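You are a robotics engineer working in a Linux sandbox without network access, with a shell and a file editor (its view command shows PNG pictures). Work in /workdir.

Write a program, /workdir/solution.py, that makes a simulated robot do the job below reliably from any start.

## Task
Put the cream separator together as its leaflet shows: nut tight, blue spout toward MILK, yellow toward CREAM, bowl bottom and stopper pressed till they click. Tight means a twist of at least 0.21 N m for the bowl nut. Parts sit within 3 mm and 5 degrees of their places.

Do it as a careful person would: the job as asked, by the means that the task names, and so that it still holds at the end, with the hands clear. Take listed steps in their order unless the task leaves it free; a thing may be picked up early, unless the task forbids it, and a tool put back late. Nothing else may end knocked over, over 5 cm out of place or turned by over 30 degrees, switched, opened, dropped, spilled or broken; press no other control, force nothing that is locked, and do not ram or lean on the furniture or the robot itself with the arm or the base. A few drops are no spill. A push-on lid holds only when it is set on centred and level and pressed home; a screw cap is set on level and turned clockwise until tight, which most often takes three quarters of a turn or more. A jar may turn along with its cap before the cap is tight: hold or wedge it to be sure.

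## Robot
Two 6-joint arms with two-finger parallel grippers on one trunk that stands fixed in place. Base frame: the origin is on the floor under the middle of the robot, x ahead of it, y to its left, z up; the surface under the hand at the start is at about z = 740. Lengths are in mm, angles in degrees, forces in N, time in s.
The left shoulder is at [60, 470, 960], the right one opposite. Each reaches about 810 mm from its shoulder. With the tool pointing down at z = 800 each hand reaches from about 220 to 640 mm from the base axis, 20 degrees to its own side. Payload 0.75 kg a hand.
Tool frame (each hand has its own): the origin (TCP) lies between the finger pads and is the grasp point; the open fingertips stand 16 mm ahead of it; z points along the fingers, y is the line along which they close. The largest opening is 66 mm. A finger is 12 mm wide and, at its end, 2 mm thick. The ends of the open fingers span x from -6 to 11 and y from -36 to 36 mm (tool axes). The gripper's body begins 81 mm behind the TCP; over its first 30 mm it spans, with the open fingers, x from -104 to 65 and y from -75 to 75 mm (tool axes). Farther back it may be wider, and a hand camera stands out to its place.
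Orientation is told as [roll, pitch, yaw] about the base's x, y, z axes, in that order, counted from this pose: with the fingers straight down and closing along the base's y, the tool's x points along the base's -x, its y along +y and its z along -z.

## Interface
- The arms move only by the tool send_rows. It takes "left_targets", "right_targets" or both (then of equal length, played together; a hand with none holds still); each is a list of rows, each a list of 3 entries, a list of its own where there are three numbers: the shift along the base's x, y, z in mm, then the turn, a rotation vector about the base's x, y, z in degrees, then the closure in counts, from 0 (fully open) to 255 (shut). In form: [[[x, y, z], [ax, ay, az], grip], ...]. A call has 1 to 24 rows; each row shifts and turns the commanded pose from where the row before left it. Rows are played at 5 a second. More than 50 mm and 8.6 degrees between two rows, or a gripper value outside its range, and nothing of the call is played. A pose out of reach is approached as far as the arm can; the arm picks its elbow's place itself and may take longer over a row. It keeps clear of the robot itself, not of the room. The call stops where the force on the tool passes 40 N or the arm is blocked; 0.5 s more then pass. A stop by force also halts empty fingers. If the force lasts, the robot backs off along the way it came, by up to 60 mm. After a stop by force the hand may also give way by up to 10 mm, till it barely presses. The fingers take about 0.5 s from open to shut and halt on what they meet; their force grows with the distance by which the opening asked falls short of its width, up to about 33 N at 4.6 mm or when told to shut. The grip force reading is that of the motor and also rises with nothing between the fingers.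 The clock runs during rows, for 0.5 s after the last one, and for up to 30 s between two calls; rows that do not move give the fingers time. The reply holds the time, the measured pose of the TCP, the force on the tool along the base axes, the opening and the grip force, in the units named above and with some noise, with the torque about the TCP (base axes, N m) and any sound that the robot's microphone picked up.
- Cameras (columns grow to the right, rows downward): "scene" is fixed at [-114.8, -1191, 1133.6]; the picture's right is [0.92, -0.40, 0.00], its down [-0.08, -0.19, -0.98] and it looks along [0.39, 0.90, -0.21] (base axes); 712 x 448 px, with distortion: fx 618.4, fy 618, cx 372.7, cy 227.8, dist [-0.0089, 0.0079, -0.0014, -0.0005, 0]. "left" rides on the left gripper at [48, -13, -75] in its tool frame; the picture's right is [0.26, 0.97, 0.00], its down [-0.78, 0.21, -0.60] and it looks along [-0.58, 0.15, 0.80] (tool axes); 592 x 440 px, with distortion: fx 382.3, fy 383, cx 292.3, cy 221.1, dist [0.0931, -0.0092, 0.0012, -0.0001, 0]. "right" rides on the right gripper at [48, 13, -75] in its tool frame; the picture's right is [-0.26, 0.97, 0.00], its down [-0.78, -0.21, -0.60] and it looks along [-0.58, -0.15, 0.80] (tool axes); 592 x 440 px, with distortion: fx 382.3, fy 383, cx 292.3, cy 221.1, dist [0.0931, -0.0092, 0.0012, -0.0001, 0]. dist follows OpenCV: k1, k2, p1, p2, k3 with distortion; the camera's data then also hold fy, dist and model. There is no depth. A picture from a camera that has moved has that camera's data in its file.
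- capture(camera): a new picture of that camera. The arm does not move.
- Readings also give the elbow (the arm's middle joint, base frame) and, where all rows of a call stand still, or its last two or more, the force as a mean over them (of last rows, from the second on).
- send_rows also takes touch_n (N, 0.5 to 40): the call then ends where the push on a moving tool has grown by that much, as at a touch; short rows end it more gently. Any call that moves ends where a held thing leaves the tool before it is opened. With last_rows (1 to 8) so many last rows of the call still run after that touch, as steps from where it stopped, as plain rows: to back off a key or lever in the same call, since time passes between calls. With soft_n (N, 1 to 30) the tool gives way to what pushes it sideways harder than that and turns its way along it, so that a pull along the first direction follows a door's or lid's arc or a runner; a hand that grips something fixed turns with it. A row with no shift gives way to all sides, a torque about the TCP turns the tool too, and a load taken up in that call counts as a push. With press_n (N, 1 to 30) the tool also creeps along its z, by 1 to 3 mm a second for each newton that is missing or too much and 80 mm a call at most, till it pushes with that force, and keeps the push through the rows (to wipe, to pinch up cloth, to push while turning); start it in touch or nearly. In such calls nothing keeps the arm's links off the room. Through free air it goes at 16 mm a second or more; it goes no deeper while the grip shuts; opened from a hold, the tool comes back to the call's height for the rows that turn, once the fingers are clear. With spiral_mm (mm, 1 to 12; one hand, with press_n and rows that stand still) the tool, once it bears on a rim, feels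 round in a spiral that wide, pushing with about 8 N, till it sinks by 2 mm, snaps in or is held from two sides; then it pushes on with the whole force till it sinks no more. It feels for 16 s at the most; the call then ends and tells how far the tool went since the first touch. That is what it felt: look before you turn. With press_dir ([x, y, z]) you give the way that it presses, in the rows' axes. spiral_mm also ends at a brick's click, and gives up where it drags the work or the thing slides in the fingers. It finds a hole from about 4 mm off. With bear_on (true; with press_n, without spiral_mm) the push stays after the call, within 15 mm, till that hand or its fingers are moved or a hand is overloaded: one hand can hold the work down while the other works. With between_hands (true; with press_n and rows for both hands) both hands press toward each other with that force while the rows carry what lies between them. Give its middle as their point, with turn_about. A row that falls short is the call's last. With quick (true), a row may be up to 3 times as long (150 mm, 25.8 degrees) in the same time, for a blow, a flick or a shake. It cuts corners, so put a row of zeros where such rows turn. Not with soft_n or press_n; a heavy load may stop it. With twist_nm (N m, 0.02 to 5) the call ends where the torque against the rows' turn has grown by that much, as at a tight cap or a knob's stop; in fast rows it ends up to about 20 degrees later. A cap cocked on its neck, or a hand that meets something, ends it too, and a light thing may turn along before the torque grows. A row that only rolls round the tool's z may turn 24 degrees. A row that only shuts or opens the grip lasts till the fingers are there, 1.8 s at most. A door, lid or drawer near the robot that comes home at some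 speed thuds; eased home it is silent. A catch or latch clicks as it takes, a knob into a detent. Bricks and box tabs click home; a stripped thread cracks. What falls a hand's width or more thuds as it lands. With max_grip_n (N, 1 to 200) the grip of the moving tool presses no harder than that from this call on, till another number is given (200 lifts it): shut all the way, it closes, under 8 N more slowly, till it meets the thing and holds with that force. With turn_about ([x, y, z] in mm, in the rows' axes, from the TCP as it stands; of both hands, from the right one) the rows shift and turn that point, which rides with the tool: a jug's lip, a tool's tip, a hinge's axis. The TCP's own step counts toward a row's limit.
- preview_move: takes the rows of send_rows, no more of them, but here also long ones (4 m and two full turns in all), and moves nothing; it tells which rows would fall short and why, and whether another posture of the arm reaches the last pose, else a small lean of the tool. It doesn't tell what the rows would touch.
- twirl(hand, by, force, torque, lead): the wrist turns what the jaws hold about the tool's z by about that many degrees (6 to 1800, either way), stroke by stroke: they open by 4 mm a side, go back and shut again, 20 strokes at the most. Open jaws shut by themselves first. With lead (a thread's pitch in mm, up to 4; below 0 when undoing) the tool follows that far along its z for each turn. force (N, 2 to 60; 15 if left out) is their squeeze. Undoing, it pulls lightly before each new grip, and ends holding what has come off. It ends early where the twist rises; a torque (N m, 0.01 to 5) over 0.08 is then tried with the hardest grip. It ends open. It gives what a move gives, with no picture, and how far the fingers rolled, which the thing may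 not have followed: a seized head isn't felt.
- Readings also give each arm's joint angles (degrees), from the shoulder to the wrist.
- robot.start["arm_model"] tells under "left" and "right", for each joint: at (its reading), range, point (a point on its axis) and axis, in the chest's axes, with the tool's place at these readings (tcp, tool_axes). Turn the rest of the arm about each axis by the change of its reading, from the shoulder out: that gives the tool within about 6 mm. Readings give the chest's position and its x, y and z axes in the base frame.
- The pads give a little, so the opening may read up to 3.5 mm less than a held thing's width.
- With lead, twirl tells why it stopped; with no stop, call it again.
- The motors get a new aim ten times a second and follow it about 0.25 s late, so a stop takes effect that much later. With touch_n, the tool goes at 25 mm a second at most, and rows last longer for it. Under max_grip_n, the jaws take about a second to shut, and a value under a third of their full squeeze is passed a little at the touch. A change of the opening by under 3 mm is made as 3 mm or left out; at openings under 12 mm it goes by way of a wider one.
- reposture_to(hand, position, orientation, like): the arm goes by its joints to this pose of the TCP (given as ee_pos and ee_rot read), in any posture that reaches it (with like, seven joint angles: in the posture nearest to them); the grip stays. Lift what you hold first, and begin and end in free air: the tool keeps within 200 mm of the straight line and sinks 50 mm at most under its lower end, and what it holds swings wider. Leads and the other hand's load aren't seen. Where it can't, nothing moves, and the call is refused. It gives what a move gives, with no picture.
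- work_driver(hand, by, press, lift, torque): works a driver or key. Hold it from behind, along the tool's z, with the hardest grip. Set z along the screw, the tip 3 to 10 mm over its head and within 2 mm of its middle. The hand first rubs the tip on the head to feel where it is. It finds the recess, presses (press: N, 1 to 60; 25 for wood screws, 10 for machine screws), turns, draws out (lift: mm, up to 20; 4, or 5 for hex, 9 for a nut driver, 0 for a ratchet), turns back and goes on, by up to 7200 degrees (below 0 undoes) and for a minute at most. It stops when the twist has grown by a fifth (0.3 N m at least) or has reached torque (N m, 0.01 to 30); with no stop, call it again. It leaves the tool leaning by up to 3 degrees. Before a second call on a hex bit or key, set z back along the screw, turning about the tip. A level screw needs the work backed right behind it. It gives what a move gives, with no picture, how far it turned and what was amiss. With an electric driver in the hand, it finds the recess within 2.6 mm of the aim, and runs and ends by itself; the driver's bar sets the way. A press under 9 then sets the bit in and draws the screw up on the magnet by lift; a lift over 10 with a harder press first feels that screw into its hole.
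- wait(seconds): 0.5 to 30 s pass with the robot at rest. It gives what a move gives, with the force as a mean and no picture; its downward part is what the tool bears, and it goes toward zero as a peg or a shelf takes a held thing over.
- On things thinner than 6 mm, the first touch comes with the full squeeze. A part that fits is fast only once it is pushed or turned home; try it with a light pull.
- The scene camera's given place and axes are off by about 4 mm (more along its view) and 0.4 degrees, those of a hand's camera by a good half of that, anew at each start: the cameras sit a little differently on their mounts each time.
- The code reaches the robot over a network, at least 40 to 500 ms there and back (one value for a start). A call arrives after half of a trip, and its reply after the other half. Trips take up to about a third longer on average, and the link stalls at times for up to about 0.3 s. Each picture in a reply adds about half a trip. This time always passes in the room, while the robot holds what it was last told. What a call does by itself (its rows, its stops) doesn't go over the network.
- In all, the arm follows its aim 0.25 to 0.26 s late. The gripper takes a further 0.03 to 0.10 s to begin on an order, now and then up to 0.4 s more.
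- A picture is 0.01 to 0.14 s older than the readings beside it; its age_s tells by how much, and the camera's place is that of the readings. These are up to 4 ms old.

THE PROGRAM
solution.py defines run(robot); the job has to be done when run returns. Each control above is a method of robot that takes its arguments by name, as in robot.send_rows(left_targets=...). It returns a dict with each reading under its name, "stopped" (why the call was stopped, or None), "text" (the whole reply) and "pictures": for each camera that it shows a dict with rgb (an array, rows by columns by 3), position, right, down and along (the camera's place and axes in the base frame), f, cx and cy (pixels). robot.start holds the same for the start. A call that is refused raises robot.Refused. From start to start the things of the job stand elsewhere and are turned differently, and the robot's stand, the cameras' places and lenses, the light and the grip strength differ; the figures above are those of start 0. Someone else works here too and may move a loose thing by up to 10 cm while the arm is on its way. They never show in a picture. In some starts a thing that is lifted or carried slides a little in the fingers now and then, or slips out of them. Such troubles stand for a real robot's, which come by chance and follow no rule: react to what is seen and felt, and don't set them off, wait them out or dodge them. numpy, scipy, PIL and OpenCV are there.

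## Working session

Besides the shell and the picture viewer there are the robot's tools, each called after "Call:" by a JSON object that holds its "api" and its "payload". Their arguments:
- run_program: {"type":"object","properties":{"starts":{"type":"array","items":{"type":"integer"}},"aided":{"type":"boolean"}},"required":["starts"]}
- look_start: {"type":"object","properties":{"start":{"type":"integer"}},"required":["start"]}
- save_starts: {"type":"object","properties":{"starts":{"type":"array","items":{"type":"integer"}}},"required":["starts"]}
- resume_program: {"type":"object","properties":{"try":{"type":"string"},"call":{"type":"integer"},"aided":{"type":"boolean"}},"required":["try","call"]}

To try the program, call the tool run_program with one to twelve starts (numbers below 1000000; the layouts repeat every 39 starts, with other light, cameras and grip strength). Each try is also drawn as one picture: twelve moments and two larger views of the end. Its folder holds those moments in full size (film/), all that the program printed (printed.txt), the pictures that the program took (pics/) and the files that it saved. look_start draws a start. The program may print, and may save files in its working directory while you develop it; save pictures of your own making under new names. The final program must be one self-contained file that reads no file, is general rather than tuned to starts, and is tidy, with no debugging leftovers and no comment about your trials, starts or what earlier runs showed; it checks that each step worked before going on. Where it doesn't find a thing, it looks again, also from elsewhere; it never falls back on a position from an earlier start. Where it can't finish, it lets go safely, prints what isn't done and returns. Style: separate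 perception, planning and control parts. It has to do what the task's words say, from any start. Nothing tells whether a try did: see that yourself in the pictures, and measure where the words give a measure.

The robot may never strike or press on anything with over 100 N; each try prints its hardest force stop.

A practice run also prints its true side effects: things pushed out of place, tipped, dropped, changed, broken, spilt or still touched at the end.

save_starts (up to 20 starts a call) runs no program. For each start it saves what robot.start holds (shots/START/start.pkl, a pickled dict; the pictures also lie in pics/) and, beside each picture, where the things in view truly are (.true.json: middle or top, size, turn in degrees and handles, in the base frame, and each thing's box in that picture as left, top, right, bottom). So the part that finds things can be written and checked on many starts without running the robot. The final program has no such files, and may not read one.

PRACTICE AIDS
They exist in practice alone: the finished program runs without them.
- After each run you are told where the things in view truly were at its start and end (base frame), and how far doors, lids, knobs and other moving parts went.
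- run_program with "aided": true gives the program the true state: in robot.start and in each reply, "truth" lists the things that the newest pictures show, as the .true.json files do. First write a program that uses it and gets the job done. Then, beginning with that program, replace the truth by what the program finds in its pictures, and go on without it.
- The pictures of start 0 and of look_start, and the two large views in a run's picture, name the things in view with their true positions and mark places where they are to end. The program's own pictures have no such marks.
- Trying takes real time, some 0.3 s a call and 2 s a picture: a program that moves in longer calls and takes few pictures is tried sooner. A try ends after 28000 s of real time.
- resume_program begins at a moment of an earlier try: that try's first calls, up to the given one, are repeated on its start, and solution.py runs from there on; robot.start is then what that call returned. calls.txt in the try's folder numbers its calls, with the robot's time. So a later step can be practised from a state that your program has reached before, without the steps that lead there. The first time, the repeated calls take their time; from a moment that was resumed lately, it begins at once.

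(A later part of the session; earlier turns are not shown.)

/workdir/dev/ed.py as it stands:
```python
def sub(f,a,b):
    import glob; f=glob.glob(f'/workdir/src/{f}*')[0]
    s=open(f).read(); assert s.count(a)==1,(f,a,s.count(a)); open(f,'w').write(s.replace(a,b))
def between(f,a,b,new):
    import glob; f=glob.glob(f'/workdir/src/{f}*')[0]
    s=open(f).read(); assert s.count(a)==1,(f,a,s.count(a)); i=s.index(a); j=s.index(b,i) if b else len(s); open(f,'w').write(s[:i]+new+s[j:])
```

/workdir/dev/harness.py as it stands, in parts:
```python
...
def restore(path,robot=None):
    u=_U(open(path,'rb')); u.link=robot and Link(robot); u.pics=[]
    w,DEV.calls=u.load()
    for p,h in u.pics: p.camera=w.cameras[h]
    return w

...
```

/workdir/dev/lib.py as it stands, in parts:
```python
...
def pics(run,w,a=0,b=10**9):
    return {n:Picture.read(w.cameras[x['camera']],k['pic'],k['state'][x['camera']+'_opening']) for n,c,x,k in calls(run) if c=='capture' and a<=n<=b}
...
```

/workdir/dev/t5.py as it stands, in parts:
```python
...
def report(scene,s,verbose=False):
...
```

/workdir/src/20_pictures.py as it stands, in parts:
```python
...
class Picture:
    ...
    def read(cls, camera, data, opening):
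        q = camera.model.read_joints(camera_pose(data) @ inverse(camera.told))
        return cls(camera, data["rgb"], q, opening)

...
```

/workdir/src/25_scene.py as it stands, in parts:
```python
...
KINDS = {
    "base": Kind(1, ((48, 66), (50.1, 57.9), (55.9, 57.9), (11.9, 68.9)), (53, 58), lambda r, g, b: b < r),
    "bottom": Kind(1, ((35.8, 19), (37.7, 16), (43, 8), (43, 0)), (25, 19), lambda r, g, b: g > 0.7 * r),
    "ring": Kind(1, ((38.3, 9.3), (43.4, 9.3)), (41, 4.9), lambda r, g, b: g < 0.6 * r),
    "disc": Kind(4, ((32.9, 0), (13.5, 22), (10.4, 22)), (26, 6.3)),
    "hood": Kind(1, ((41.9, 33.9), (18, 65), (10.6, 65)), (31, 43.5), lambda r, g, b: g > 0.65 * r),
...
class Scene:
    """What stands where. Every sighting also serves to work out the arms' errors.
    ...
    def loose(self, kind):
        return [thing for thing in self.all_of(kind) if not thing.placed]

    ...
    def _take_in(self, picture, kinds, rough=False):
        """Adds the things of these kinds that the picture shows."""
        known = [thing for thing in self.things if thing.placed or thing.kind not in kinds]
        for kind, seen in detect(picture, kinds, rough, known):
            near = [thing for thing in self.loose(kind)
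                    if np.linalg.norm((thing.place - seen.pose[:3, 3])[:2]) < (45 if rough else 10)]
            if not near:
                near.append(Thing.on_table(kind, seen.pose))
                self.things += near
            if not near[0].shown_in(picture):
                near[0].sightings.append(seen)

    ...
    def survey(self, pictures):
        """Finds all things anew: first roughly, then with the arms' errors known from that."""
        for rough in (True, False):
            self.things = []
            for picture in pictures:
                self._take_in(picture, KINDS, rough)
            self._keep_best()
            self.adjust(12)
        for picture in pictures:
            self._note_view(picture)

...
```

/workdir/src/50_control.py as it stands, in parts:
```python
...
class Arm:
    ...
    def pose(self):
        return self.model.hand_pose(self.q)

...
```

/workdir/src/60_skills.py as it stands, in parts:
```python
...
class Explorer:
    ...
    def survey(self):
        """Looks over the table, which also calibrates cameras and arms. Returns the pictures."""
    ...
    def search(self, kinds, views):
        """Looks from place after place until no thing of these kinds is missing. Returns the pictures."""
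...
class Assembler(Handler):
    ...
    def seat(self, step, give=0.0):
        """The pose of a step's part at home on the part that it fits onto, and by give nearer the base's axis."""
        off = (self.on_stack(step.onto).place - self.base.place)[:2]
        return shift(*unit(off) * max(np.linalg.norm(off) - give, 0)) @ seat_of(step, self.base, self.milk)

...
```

View /workdir/runs/033_start142/film.png

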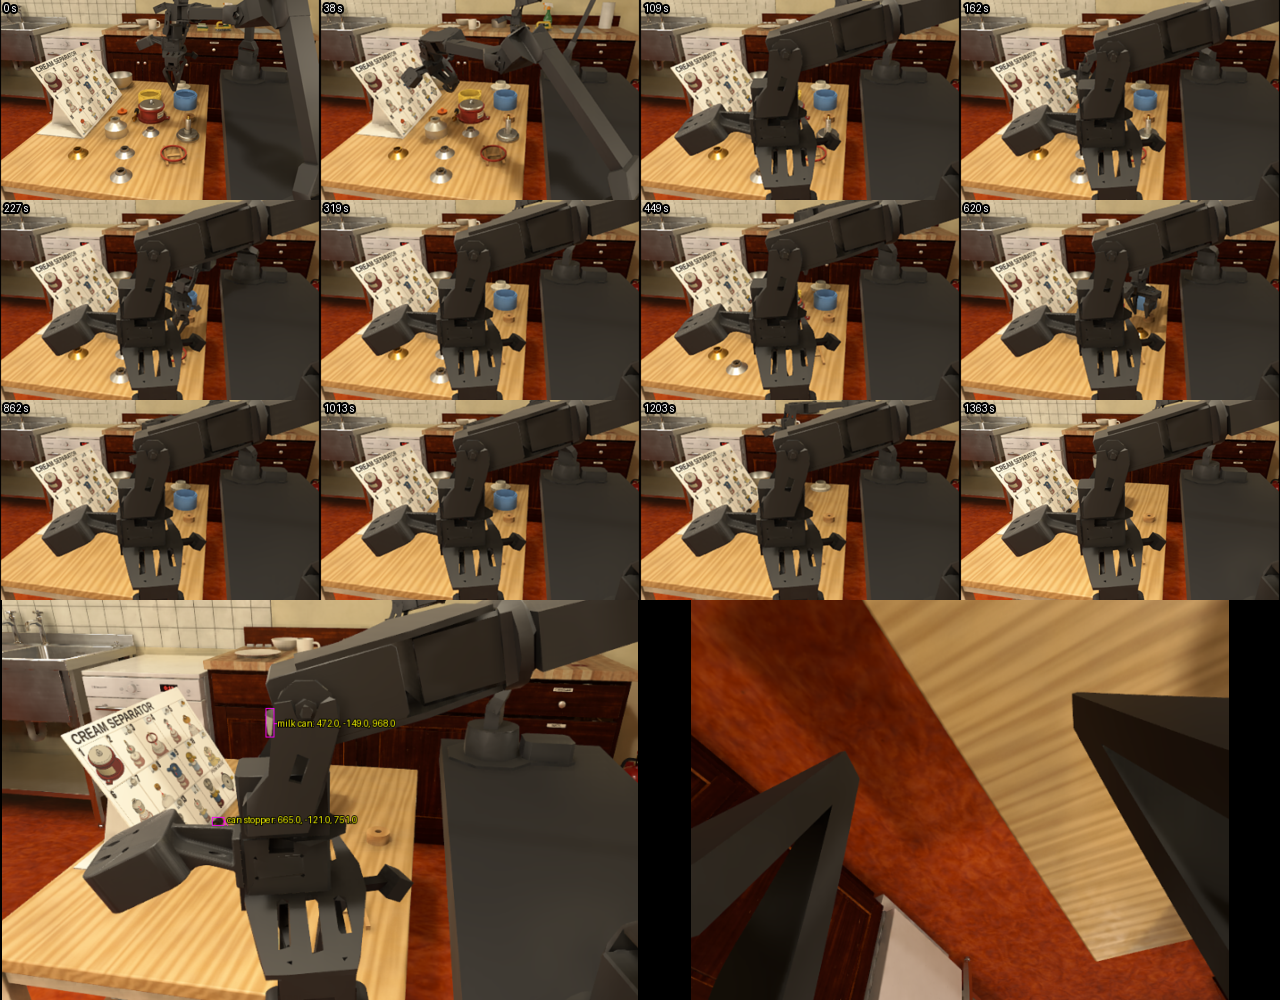

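```bash
cd /workdir/dev; cat > t54.py <<'E'
import glob,re,sys,numpy as np,collections
np.set_printoptions(precision=1,suppress=True,linewidth=200)
vec=lambda s:np.array([float(x) for x in re.search(r'\[([^\]]*)\]',s.split('=',1)[1]).group(1).split()])
S=collections.defaultdict(list)
for d in sorted(sum([glob.glob(f'../runs/{p}*') for p in sys.argv[1:]],[])):
    step=None;cur=None
    for l in open(d+'/notes.txt'):
        l=l.split('] ',1)[1] if l.startswith('[') else l
        if l.startswith('===='): step=l[5:].strip();cur=None
        elif l.startswith('entry'): cur=dict(run=d[8:],entry=vec(l),ins=[],fs=[],seat=None);S[step].append(cur)
        elif l.startswith('in miss') and cur and cur['seat'] is None: cur['ins'].append(vec(l)); cur['fs'].append(vec(l[l.index(' f='):]))
        elif l.startswith('seated off=[') and cur and cur['seat'] is None: cur['seat']=vec(l)
        elif l.startswith('plan'): cur=None
for step,L in S.items():
    if step=='rubber ring': continue
    first=np.array([c['ins'][0] for c in L if c['ins']]); seat=np.array([c['seat'] for c in L if c['seat'] is not None])
    print(f'{step:18s} n={len(L)} first-in z>2.5: {(first[:,2]>2.5).sum()}  rms first xy',np.sqrt((first[:,:2]**2).mean(0)),'z',first[:,2].mean().round(1),first[:,2].std().round(1),'seated mean',seat[:,:3].mean(0),'sd',seat[:,:3].std(0))
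for step in ('blue spout','yellow spout','float chamber','milk can','stopper'):
    print(step)
    for c in S[step]:
        if c['ins'] and (c['ins'][0][2]>2.5 or len(c['ins'])>4): print('  ',c['run'],c['entry'][:3],*[i[:3] for i in c['ins']],'fz',max(f[2] for f in c['fs']),c['seat'][:2] if c['seat'] is not None else None)
E
python t54.py 026 033
```

```text
bowl bottom        n=24 first-in z>2.5: 0  rms first xy [0.8 0.8] z -0.5 1.9 seated mean [ 0.1 -0.1  0.1] sd [0.2 0.1 0.2]
first steel disc   n=24 first-in z>2.5: 0  rms first xy [0.6 0.5] z -0.1 1.1 seated mean [ 0.4 -0.   0. ] sd [0.5 0.5 0.2]
second steel disc  n=22 first-in z>2.5: 0  rms first xy [0.5 0.6] z -0.4 1.0 seated mean [ 0.3 -0.1  0.2] sd [0.5 0.6 0.2]
third steel disc   n=25 first-in z>2.5: 0  rms first xy [0.8 0.6] z -0.3 1.0 seated mean [ 0.3 -0.1  0.2] sd [0.6 0.6 0.2]
brass disc         n=24 first-in z>2.5: 1  rms first xy [0.8 0.7] z -0.0 1.3 seated mean [ 0.4 -0.1  0.1] sd [0.4 0.6 0.1]
bowl hood          n=23 first-in z>2.5: 0  rms first xy [0.5 0.5] z -0.2 1.1 seated mean [ 0.2 -0.1  0.2] sd [0.5 0.6 0.1]
bowl nut           n=93 first-in z>2.5: 64  rms first xy [0.8 0.8] z 2.4 1.5 seated mean [ 0.4 -0.1  9.3] sd [0.4 0.5 0.4]
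blue spout         n=22 first-in z>2.5: 3  rms first xy [0.8 1. ] z 0.8 1.3 seated mean [ 0.  -0.3  0.1] sd [0.5 0.5 0.2]
yellow spout       n=24 first-in z>2.5: 1  rms first xy [0.8 0.7] z -0.6 1.6 seated mean [-0.4  0.1  0. ] sd [1.  0.8 0.1]
float chamber      n=25 first-in z>2.5: 3  rms first xy [0.8 0.7] z 0.2 2.0 seated mean [ 0.4  0.2 -0. ] sd [1.3 1.2 0.1]
float              n=27 first-in z>2.5: 1  rms first xy [0.7 0.6] z -0.3 1.5 seated mean [0.1 0.2 0.3] sd [1.2 1.  0.1]
milk can           n=25 first-in z>2.5: 1  rms first xy [0.6 0.8] z -1.0 1.8 seated mean [ 0.2  0.2 -0.1] sd [0.8 0.8 0.2]
stopper            n=21 first-in z>2.5: 3  rms first xy [0.8 0.7] z 0.4 1.6 seated mean [-0.  -0.1  2.1] sd [0.9 1.1 0.6]
blue spout
   026_start106 [0.5 2.4 1.7] [-0.4  0.2  3. ] [-0.1 -0.3 -0.9] [ 1.   0.8 -0.5] fz 1.2 [ 0.4 -0.3]
   026_start95 [0.1 0.3 0.8] [0.1 0.6 2.8] [-0.2  0.1 -0. ] [0.9 1.8 1.4] [1.2 0.6 1.3] [1.5 0.5 1.3] fz 7.4 [-0.7 -0.4]
   033_start117 [ 0.5 -0.3  0.5] [-0.3  1.9  2.6] [-0.6  0.6 -1.8] [ 0.9  1.8 -0.2] fz 0.7 [0.  0.4]
yellow spout
   033_start130 [ 0.8  0.2 -0.3] [-0.1  1.3  3.6] [-0.6  0.1 -2.1] fz -0.1 [1.1 1.7]
float chamber
   026_start111 [-0.6 -0.2  0.2] [1.7 1.4 3.2] [1.8 1.  2.6] [1.8 0.9 2.4] [1.2 0.5 1.1] [0.4 1.8 1.2] [1.8 1.8 1. ] fz 5.1 [0.5 2.5]
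   033_start117 [-0.5 -0.3  1.1] [0.6 1.5 5.8] [1.3 2.3 4.1] [-0.3  1.2 -2.5] fz 9.4 [-2.6  2.6]
   033_start117 [-0.5  0.1  1. ] [ 1.2 -1.3  3.7] [ 1.4 -1.6  2.6] [ 1.2 -1.3  2.7] [-0.4 -0.2  0.2] [-0.2 -1.6 -0.5] fz 6.6 [-1.5 -1.1]
milk can
   033_start117 [ 0.6  0.4 -0.3] [0.6 1.9 3.9] [-0.2 -0.1 -1.9] [0.5 0.5 0.3] fz 2.8 [0.9 1.1]
stopper
   026_start114 [ 1.5 -0.   0.6] [ 1.  -0.7  2.8] [ 1.4 -1.2  1.8] [ 0.3 -0.5 -0.5] [ 0.2  0.1 -0.4] fz 2.3 [ 1.9 -2.6]
   026_start92 [-1.2 -0.3 -0.5] [ 0.5 -1.   3.2] [ 0.3 -1.1  2.2] [-0.7  1.1 -2.6] [ 0.1  0.2 -2.4] fz 3.8 [ 1.5 -0.9]
   033_start117 [-0.5 -0.6 -0.9] [1.4 1.3 4. ] [2.4 2.4 3.7] [1.8 1.4 3.7] [ 2.8  4.1 11.7] [ 2.8  4.2 11.7] fz 9.6 None
```

```bash
cd /workdir/dev; cat >> t54.py <<'E'
print('nut')
import itertools
for r,G in itertools.groupby(S['bowl nut'],key=lambda c:c['run']):
    G=list(G); print(r,' | '.join(' '.join(str(i[:3]) for i in c['ins'][-1:])+f" {max(f[2] for f in c['fs']):.0f}N" for c in G[:7]),len(G),G[-1]['seat'] if G[-1]['seat'] is None else G[-1]['seat'][:3])
E
python t54.py 026 033 | awk '/^nut/{f=1} f'
```

```text
nut
026_start103 [ 0.6 -1.   0. ] 4N 1 [-0.1 -0.2  9.9]
026_start106 [ 1.3 -0.5 -0.3] 8N | [-0.   0.2  0.7] -1N 2 [-0.2  0.2  9.8]
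026_start110 [-0.7 -0.6  0.1] 5N 1 [ 0.7 -0.1  9.5]
026_start111 [0.8 1.7 3.2] 13N | [ 1.1 -0.1  1.3] 11N | [ 1.5 -0.4  0. ] 12N | [0.8 1.7 3. ] 13N | [2.4 1.  3. ] 11N | [0.3 2.6 3.4] 13N | [-0.4  2.   3.4] 15N 13 [ 0.9 -0.3  9.5]
026_start114 [ 0.8 -0.9 -0.5] 7N 1 [0.4 0.4 9.4]
026_start115 [-0.   1.2  0. ] 4N 1 [ 0.8 -0.5  8.8]
026_start116 [ 0.7 -0.6 -0.7] 2N 1 [-0.3 -0.5  9.8]
026_start86 [-0.3  0.5  0. ] 7N 1 [1.  0.8 8.8]
026_start89 [-1.3  0.2 -0. ] 8N | [1.5 0.  3.8] 15N | [2.4 0.1 3.6] 15N | [1.3 1.9 3.4] 14N | [0.  0.1 0.3] 4N 5 [ 0.2 -0.7  9.2]
026_start92 [0.  1.6 0. ] 10N | [-0.   1.6  0. ] 5N | [-0.   1.8 -0.4] 11N | [ 0.1  0.2 -0. ] 7N | [ 1.   1.4 -0.1] 5N 5 [0.4 0.1 9.8]
026_start95 [ 1.4 -0.7 -0.5] 13N | [ 0.8 -0.9  0.2] 1N 2 [ 0.6 -0.1  8.7]
033_start117 [ 0.6 -0.1 -0.6] 4N 1 [ 0.4 -0.5  8.9]
033_start119 [1.4 0.5 3.3] 14N | [-0.7  0.2  0.2] 6N 2 [ 0.6 -0.1  9.6]
033_start121 [1.4 0.5 3.3] 11N | [1.3 1.1 3.2] 13N | [2.6 0.4 3.5] 14N | [-0.6  0.1 -0. ] 3N | [0.6 1.2 0.2] 3N 5 [0.5 0.  9.8]
033_start122 [ 0.1  0.3 -0.1] 3N 1 [0.  0.  9.1]
033_start123 [ 1.8 -0.2  0.1] 8N | [1.8 0.1 0.4] 10N | [ 0.4 -0.1 -0.1] 6N | [0.8 1.5 3.7] 13N | [0.1 0.8 3.6] 13N | [1.5 0.8 0.1] 14N 6 [ 0.6 -0.1  9. ]
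033_start124 [0.4 1.3 2.9] 11N | [1.2 0.5 3.2] 12N | [2.8 0.4 3.1] 14N | [0.5 2.3 3. ] 11N | [ 0.3  0.5 -0.4] 4N 5 [0.9 1.  9.3]
033_start126 [ 0.2 -0.8  0. ] 9N 1 [0.3 0.4 9.4]
033_start129 [0.1 1.3 3.3] 13N | [1.3 0.8 3.3] 15N | [1.7 0.9 3.3] 14N | [0.3 2.1 3.1] 13N | [2.9 3.6 3.3] 13N | [1.8 0.8 3.6] 14N | [3.  1.3 2.2] 12N 24 None
033_start130 [ 0.6  0.1 -0.3] 0N 1 [ 0.1 -0.6  9.2]
033_start132 [1.4 0.7 2.6] 13N | [0.9 1.  2.6] 11N | [1.1 1.  2.7] 10N | [ 0.2  0.7 -0.5] 2N | [-0.7  0.6  3.6] 11N | [2.5 0.9 3.1] 12N | [ 0.7 -0.1  3.1] 12N 8 [ 0.2 -0.9  9.5]
033_start133 [ 1.2  0.3 -0.1] 1N 1 [1.4 0.1 8.5]
033_start142 [1.9 1.4 3.5] 12N | [1.3 1.3 3.5] 11N | [3.2 1.2 3.2] 13N | [1.3 2.5 3.2] 12N | [ 0.9 -1.  -0.2] 12N 5 [ 0.2 -0.2  9.9]
```

```bash
cd /workdir
cat dev/t49.py; grep -n "search\|inks" runs/033_start129/notes.txt | head -12 | cut -c1-200; cat dev/t5.py | head -40
```

```text
from lib import *
run=sys.argv[1]
w=ck(run,'step0')
P=pics(run,w,0,24)
for c in w.cameras.values(): c.model.errors[:]=0
ims=[]
for n,p in P.items():
    F=detect(p,KINDS,True)
    print(n,'L' if p.camera is w.cameras['left'] else 'R',[(k,s.pose[:3,3].round().astype(int).tolist(),round(s.support,2)) for k,s in F])
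    ims.append(cv2.resize(draw(p,[(SHAPES[k],s.pose) for k,s in F])[:,:,::-1],None,fx=.6,fy=.6,interpolation=cv2.INTER_AREA))
while len(ims)%4: ims.append(ims[0]*0)
cv2.imwrite('/workdir/pics/a.png',np.vstack([np.hstack(ims[i:i+4]) for i in range(0,len(ims),4)]))
1:[24] inks front=178.00 inks=[0.0, 0.0]
2:[24] inks front=358.00 inks=[0.0, 0.0]
4:[27] inks front=178.00 inks=[np.float32(-1.2465062), 0.0]
50:[70] search missing=['ring', 'disc', 'nut'] spot=[630. 205. 745.]
51:[73] searched missing=['ring']
52:[73] search missing=['ring'] spot=[380. 155. 745.]
54:[75] searched missing=['ring']
55:[75] search missing=['ring'] spot=[455.  80. 745.]
56:[77] searched missing=[]
74:[86] search missing=['ring', 'disc'] spot=[380. 180. 745.]
75:[89] searched missing=['disc']
92:[98] search missing=['ring', 'disc'] spot=[380. 130. 745.]
from lib import *
def report(scene,s,verbose=False):
    T=objects(truth(s)); out=[]
    for t in truth(s):
        if t['name']=='can stopper': T.append(['stopper',np.array(t['centre'])]); tilt=t['tilt']
    E=[]
    for n,c in T:
        c2=[t.place if n!='stopper' else apply(t.pose,np.array([0,0,44.])) for t in scene.all_of(n)]
        e=min([x-c for x in c2],key=np.linalg.norm) if c2 else np.full(3,99.)
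        if np.linalg.norm(e)>25: out.append(f'MISSING {n} {c}')
        else: E.append((n,c,e))
    A=np.array([[[1,0,-c[1]],[0,1,c[0]]] for n,c,e in E]).reshape(-1,3); b=np.array([e[:2] for n,c,e in E]).ravel()
    x=np.linalg.lstsq(A,b,rcond=None)[0]; r=(b-A@x).reshape(-1,2)
    print(s,'gauge',x[:2],round(x[2]/DEG,2),'rms',r.std().round(2),'max',np.abs(r).max().round(1),E[np.abs(r).max(1).argmax()][0],out,'base',[t.place[:2].round() for t in scene.all_of('base')],'ring',[t.place[2].round(1) for t in scene.all_of('ring')],'stop',[(round(lean(t.pose)/DEG,1),tilt) for t in scene.all_of('stopper')])
    print('   ',' '.join(f'{t.kind}{len(t.sightings)}:{max(x.support for x in t.sightings):.2f}' for t in scene.things if t.sightings))
if __name__=='__main__':
  for s in [int(a) for a in sys.argv[1:]] or (39,40,44,47,52,55,59,63):
    L,cams,P=load(f'runs/007_start{s}/log.pkl'); t0=time.time()
    for h,c in cams.items(): c.find_mount([p for p in P if p.camera is c])
    sc=Scene(list(cams.values())); sc.survey(P); report(sc,s); print('    time',round(time.time()-t0,1))
    b=sc.all_of('base')[0]; m=milk_heading(b,P); lf=find_leaflet(b,P)
    print('    milk',m and round(m/DEG,1),'leaflet',lf.place-b.place,round(heading(lf.pose[:3,0])/DEG,1),'nozzles',[round(wrap(heading(sc.all_of(NAMES[t['name']])[0].pose[:3,0])-t['yaw']*DEG-np.pi*('blue' in t['name']))/DEG,1) for t in truth(s) if 'spout' in t['name']])
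    pickle.dump((sc,P),open(f'/tmp/sc{s}.pkl','wb'))
```

```bash
cd /workdir; cp -r src src_v033; cat > /tmp/p.py <<'E'
exec(open('dev/ed.py').read())
sub('25','''            near = [thing for thing in self.loose(kind)
                    if np.linalg.norm((thing.place - seen.pose[:3, 3])[:2]) < (45 if rough else 10)]
''','''            reach = 10 if not rough else 45 if KINDS[kind].count > 1 else 90
            near = [thing for thing in self.loose(kind) if np.linalg.norm((thing.place - seen.pose[:3, 3])[:2]) < reach]
''')
sub('25','''        for rough in (True, False):
            self.things = []
''','''        for rough in (True, True, False):
            self.things, self.former = [], []
''')
E
python /tmp/p.py; cd dev; cat > t55.py <<'E'
from t5 import *
for d in sorted(sum([glob.glob(f'../runs/{p}*') for p in sys.argv[1:]],[])):
    run=d[8:]; s=int(run.split('start')[1])
    w=restore(d+'/ck_step0.pkl')
    P=list(pics(run,w,0,40).values())[:11]
    for c in w.cameras.values(): c.model.errors[:]=0
    sc=Scene(list(w.cameras.values())); t0=time.time(); sc.survey(P); report(sc,s)
    print('    both:',[t.kind for t in sc.things if len({x.camera for x in t.sightings})>1],round(time.time()-t0),flush=True)
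E
export OMP_NUM_THREADS=1; (python t55.py 033_start129 033_start121 033_start132 > /tmp/a.txt &) ; python t55.py 026_start111 026_start88 033_start117; sleep 5; cat /tmp/a.txt
```

```text
111 gauge [2.03 2.79] 0.62 rms 0.46 max 1.0 chamber ['MISSING nut [467. -84. 740.]'] base [array([ 424., -143.])] ring [np.float64(748.3)] stop [(np.float64(91.0), 91)]
    base2:0.68 bottom2:0.72 ring2:0.75 disc4:0.82 disc2:0.76 disc2:0.91 disc2:0.81 hood2:0.73 blue1:0.70 yellow1:0.76 chamber1:0.82 float2:0.74 can1:0.85 holder1:0.79 stopper1:0.71
    both: ['bottom', 'ring', 'disc'] 43
88 gauge [ 1.97 -1.06] -0.67 rms 0.41 max 1.3 stopper [] base [array([ 421., -106.])] ring [np.float64(750.0)] stop [(np.float64(92.3), 91)]
    base3:0.71 bottom2:0.77 ring2:0.79 disc3:0.77 disc4:0.83 disc2:0.80 disc1:0.77 hood3:0.70 nut1:0.74 blue2:0.80 yellow2:0.81 chamber2:0.83 float3:0.69 can1:0.85 holder2:0.77 stopper1:0.49
    both: ['base', 'bottom', 'disc', 'disc', 'float', 'holder'] 46
117 gauge [3.54 0.65] 0.05 rms 0.42 max 0.8 chamber [] base [array([423.,   1.])] ring [np.float64(748.2)] stop [(np.float64(90.7), 91)]
    base3:0.61 bottom3:0.74 ring1:0.78 disc3:0.78 disc2:0.76 disc1:0.74 disc1:0.75 hood3:0.67 nut1:0.70 blue1:0.69 yellow3:0.72 chamber2:0.73 float1:0.57 can2:0.71 holder2:0.66 stopper1:0.47
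    both: ['base', 'bottom', 'hood', 'holder'] 46
121 gauge [ 4.83 -0.23] 0.14 rms 0.35 max 0.8 can [] base [array([425., -99.])] ring [np.float64(748.9)] stop [(np.float64(90.9), 91)]
    base2:0.71 bottom1:0.75 ring2:0.82 disc3:0.87 disc3:0.73 disc2:0.76 disc1:0.79 hood2:0.70 nut1:0.74 blue1:0.78 yellow1:0.82 chamber2:0.89 float2:0.69 can2:0.85 holder1:0.78 stopper1:0.52
    both: ['disc', 'disc'] 42
129 gauge [-3.38 -0.74] -0.79 rms 0.4 max 1.4 stopper [] base [array([ 415., -157.])] ring [np.float64(749.3)] stop [(np.float64(87.0), 91)]
    base2:0.70 bottom2:0.74 ring1:0.75 disc3:0.87 disc3:0.84 disc2:0.86 disc1:0.78 hood3:0.79 nut2:0.81 blue1:0.78 yellow2:0.80 chamber2:0.80 float3:0.75 can2:0.79 holder1:0.84 stopper1:0.66
    both: ['bottom', 'hood'] 46
132 gauge [ 3.89 -0.08] 0.27 rms 0.45 max 1.0 can [] base [array([425., -98.])] ring [np.float64(748.8)] stop [(np.float64(90.3), 91)]
    base2:0.76 bottom1:0.60 ring2:0.78 disc3:0.78 disc3:0.74 disc2:0.78 disc2:0.75 hood2:0.78 nut2:0.74 blue1:0.76 yellow1:0.85 chamber2:0.83 float2:0.71 can1:0.83 holder1:0.82 stopper2:0.71
    both: ['disc', 'stopper'] 43
```

```bash
cd /workdir/dev; ls ../runs/033_start117/film ../runs/033_start117/pics | head -30; cat > t56.py <<'E'
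import glob,re,sys,numpy as np
np.set_printoptions(precision=1,suppress=True,linewidth=200)
vec=lambda s,k:np.array([float(x) for x in re.search(k+r'=\[([^\]]*)\]',s).group(1).split()])
for d in sorted(sum([glob.glob(f'../runs/{p}*') for p in sys.argv[1:]],[])):
    T=open(d+'/notes.txt').read()
    if '==== stopper' not in T: continue
    a,b=T.split('==== stopper')
    M={}
    for k in('blue spout','yellow spout','float chamber','milk can'):
        part=a.split('==== '+k+' \n')[1].split('====')[0]
        L=[l for l in part.split('\n') if ' misfit ' in l]; M[k]=vec(L[-1],'off') if L else np.full(6,np.nan)
    out=[]
    for l in b.split('\n'):
        if 'seated off=[' in l:
            v=vec(l,'off'); top=88*np.radians([v[4],-v[3]]); out.append(f'foot{v[:2]+M["milk can"][:2]}top{top}')
        if 'poked' in l: out.append('POKE'+str(vec(l,'miss')[:2]))
    print(d[8:],'B',M['blue spout'][[0,1,5]],'Y',M['yellow spout'][[0,1,5]],'C',M['float chamber'][:2],'can',M['milk can'][:2],*out[:4])
E
python t56.py 026 033
```

```text
../runs/033_start117/film:
00_0s.png
01_38s.png
02_98s.png
03_152s.png
04_231s.png
05_352s.png
06_452s.png
07_642s.png
08_886s.png
09_1132s.png
10_1327s.png
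11_1512s.png

../runs/033_start117/pics:
000_left.json
000_left.png
000_right.json
000_right.png
000_scene.json
000_scene.png
004_right.json
004_right.png
006_right.json
006_right.png
008_right.json
008_right.png
011_right.json
011_right.png
013_right.json
026_start103 B [-0.6 -1.   0.5] Y [-0.7 -0.8  0.5] C [-1.  -0.2] can [-0.1  0.8]
026_start106 B [ 0.4 -0.3 -0.5] Y [-0.  -0.3  0. ] C [0.5 0.2] can [0.2 1.8] foot[-0.4  2.1]top[-0.6  1. ] POKE[ 0.9 -0.4] foot[-1.4  0.9]top[-0.6 -0.8]
026_start110 B [ 0.2  0.5 -2. ] Y [ 0.5 -0.  -0.5] C [ 1.3 -0. ] can [ 2.2 -0.2] foot[ 1.7 -0.9]top[-1.4 -1.4] POKE[ 0.8 -0.1] foot[ 0.4 -1.6]top[-1.4 -0.7]
026_start111 B [-0.3 -0.2 -1.2] Y [-1.1 -1.5  0. ] C [-0.7  1. ] can [0.4 1.4] foot[0.  0.6]top[-0.6 -0.9] POKE[-0.5 -1. ] foot[0.4 0.5]top[-0.8 -0.6]
026_start114 B [-0.9 -0.2 -0.5] Y [-0.9  0.7 -0.5] C [-0.9  2. ] can [-0.2  1.7] foot[ 1.8 -1. ]top[-3.   3.6] POKE[-0.1 -0.2] foot[-0.6 -0.9]top[-1.  -0.2]
026_start115 B [ 0.8 -0.4 -0. ] Y [-0.1 -0.5  0. ] C [ 0.8 -1.2] can [0.9 0.1] foot[0.1 0. ]top[-1.7 -1.3] POKE[0.5 0.1] foot[-1.1 -0.4]top[-0.6 -0.6]
026_start116 B [-0.1  0.6 -2.8] Y [ 1.6  0.2 -0.2] C [1.1 1.5] can [1.6 1.9] foot[2.4 1.6]top[-1.6 -1.3] POKE[0.4 0.3] foot[2.5 3. ]top[-1.8 -1.8]
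026_start86 B [ 0.9 -0.4  0.2] Y [-0.1  0.2 -0. ] C [ 1.2 -0.2] can [2.  0.8] foot[1.3 0.9]top[-0.4  1.3] POKE[1.2 0.3] foot[-0.2  1.9]top[ 0.4 -3.8]
026_start89 B [-0.1 -0.7  1.2] Y [-1.  -1.2 -0. ] C [ 0.1 -0.8] can [ 0.5 -1.2] foot[ 0.3 -1.9]top[-0.5 -0.3] POKE[-0.3  0.7] foot[-0.  -1.5]top[-0.9 -0. ]
026_start92 B [ 0.  -0.7 -0.2] Y [1.  0.4 0. ] C [ 1.1 -1.7] can [ 0.4 -0.4] foot[ 1.9 -1.3]top[-3.8  3.2] POKE[ 0.7 -0.2] foot[ 0.4 -1.9]top[-0.6 -0.5]
026_start95 B [-0.7 -0.4  1.2] Y [-1.1  0.1 -0.5] C [-1.9  0.2] can [-2.2 -0.5] foot[-2.  -1.7]top[-1.  -0.2] POKE[0.2 1.6] foot[-1.8 -0.6]top[-0.8 -0.3]
033_start117 B [ 0.   0.4 -3.5] Y [1.1 0.3 0. ] C [-0.6 -1. ] can [0.3 0.1] foot[1.  1.2]top[2.9 2.8] POKE[1.1 0.6] foot[2.8 3.6]top[-1.  -0.4]
033_start119 B [0.2 0.1 1. ] Y [-0.7 -1.1  0. ] C [ 0.5 -0.8] can [-0.  -0.8] foot[ 1.5 -0.1]top[-1.4 -0.2] POKE[ 0.6 -0.3] foot[-0.  -0.5]top[-0.9 -0.6]
033_start121 B [ 0.3 -0.8 -0. ] Y [-0.8  0.2 -0. ] C [ 0.4 -1.5] can [-0.2 -2.2] foot[-0.3 -0.4]top[-1.2  0.6] POKE[ 0.1 -0.5] foot[-0. -2.]top[-0.5 -0.7]
033_start122 B [ 0.9  0.2 -1.8] Y [-0.9 -0.8  0.2] C [1.2 1. ] can [0.7 0.3] foot[0.1 0.8]top[-0.6 -0.1] POKE[0.5 0.1] foot[ 0.4 -1.2]top[-1.5 -0.6]
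033_start123 B [ 0.4 -0.6  1.2] Y [-0.1 -0.5  0.5] C [1.  0.6] can [1.2 0.1] foot[ 0. -1.]top[-1.2 -0.3] POKE[-0.3  0.2] foot[-1.1 -1.9]top[-0.7 -0.5]
033_start124 B [ 0.2  0.3 -0.2] Y [-1.  -0.3 -0.2] C [ 1.1 -1.1] can [ 1.7 -0.2] foot[ 0.6 -1. ]top[0.4 0.9] POKE[0.1 0. ] foot[1.4 3.4]top[-0.7 -0.4] foot[1.4 3.4]top[-0.7 -0.4]
033_start126 B [-0.9 -0.4  0.2] Y [-0.1 -0.7  0. ] C [ 0.7 -0.2] can [-1.2 -1.3] foot[-0.6  1.1]top[-0.9  0.6] POKE[0.3 0. ] foot[-3.2 -2.5]top[-0.6 -0.3]
033_start130 B [ 0.1  0.6 -0.2] Y [ 1.1  2.  -0.2] C [0.3 0.5] can [1.6 0.5] foot[0.3 0.3]top[ 0.4 -0.3] POKE[0.3 0.1] foot[ 2.2 -1.5]top[-3.3  0.3]
033_start132 B [-0.2 -0.7 -3.2] Y [-0.   0.2  0.2] C [-0.3 -0.8] can [-0.6 -0.6] foot[-0.7 -0.7]top[-1.3 -0.7] POKE[0.3 0.2] foot[-2.3 -0.8]top[-0.6 -0.4]
033_start133 B [ 0.1 -0.9  0.5] Y [ 0.5  0.6 -1.2] C [-1.4  0.5] can [-1.  -0.9] foot[-1. -1.]top[-0.5  0.6] POKE[0.  0.7] foot[-1.5 -1.7]top[-1.  -0.2]
033_start142 B [-0.  -0.5  0.8] Y [-0.7  0.6  0.5] C [ 1.6 -0.7] can [2.  0.7]
```

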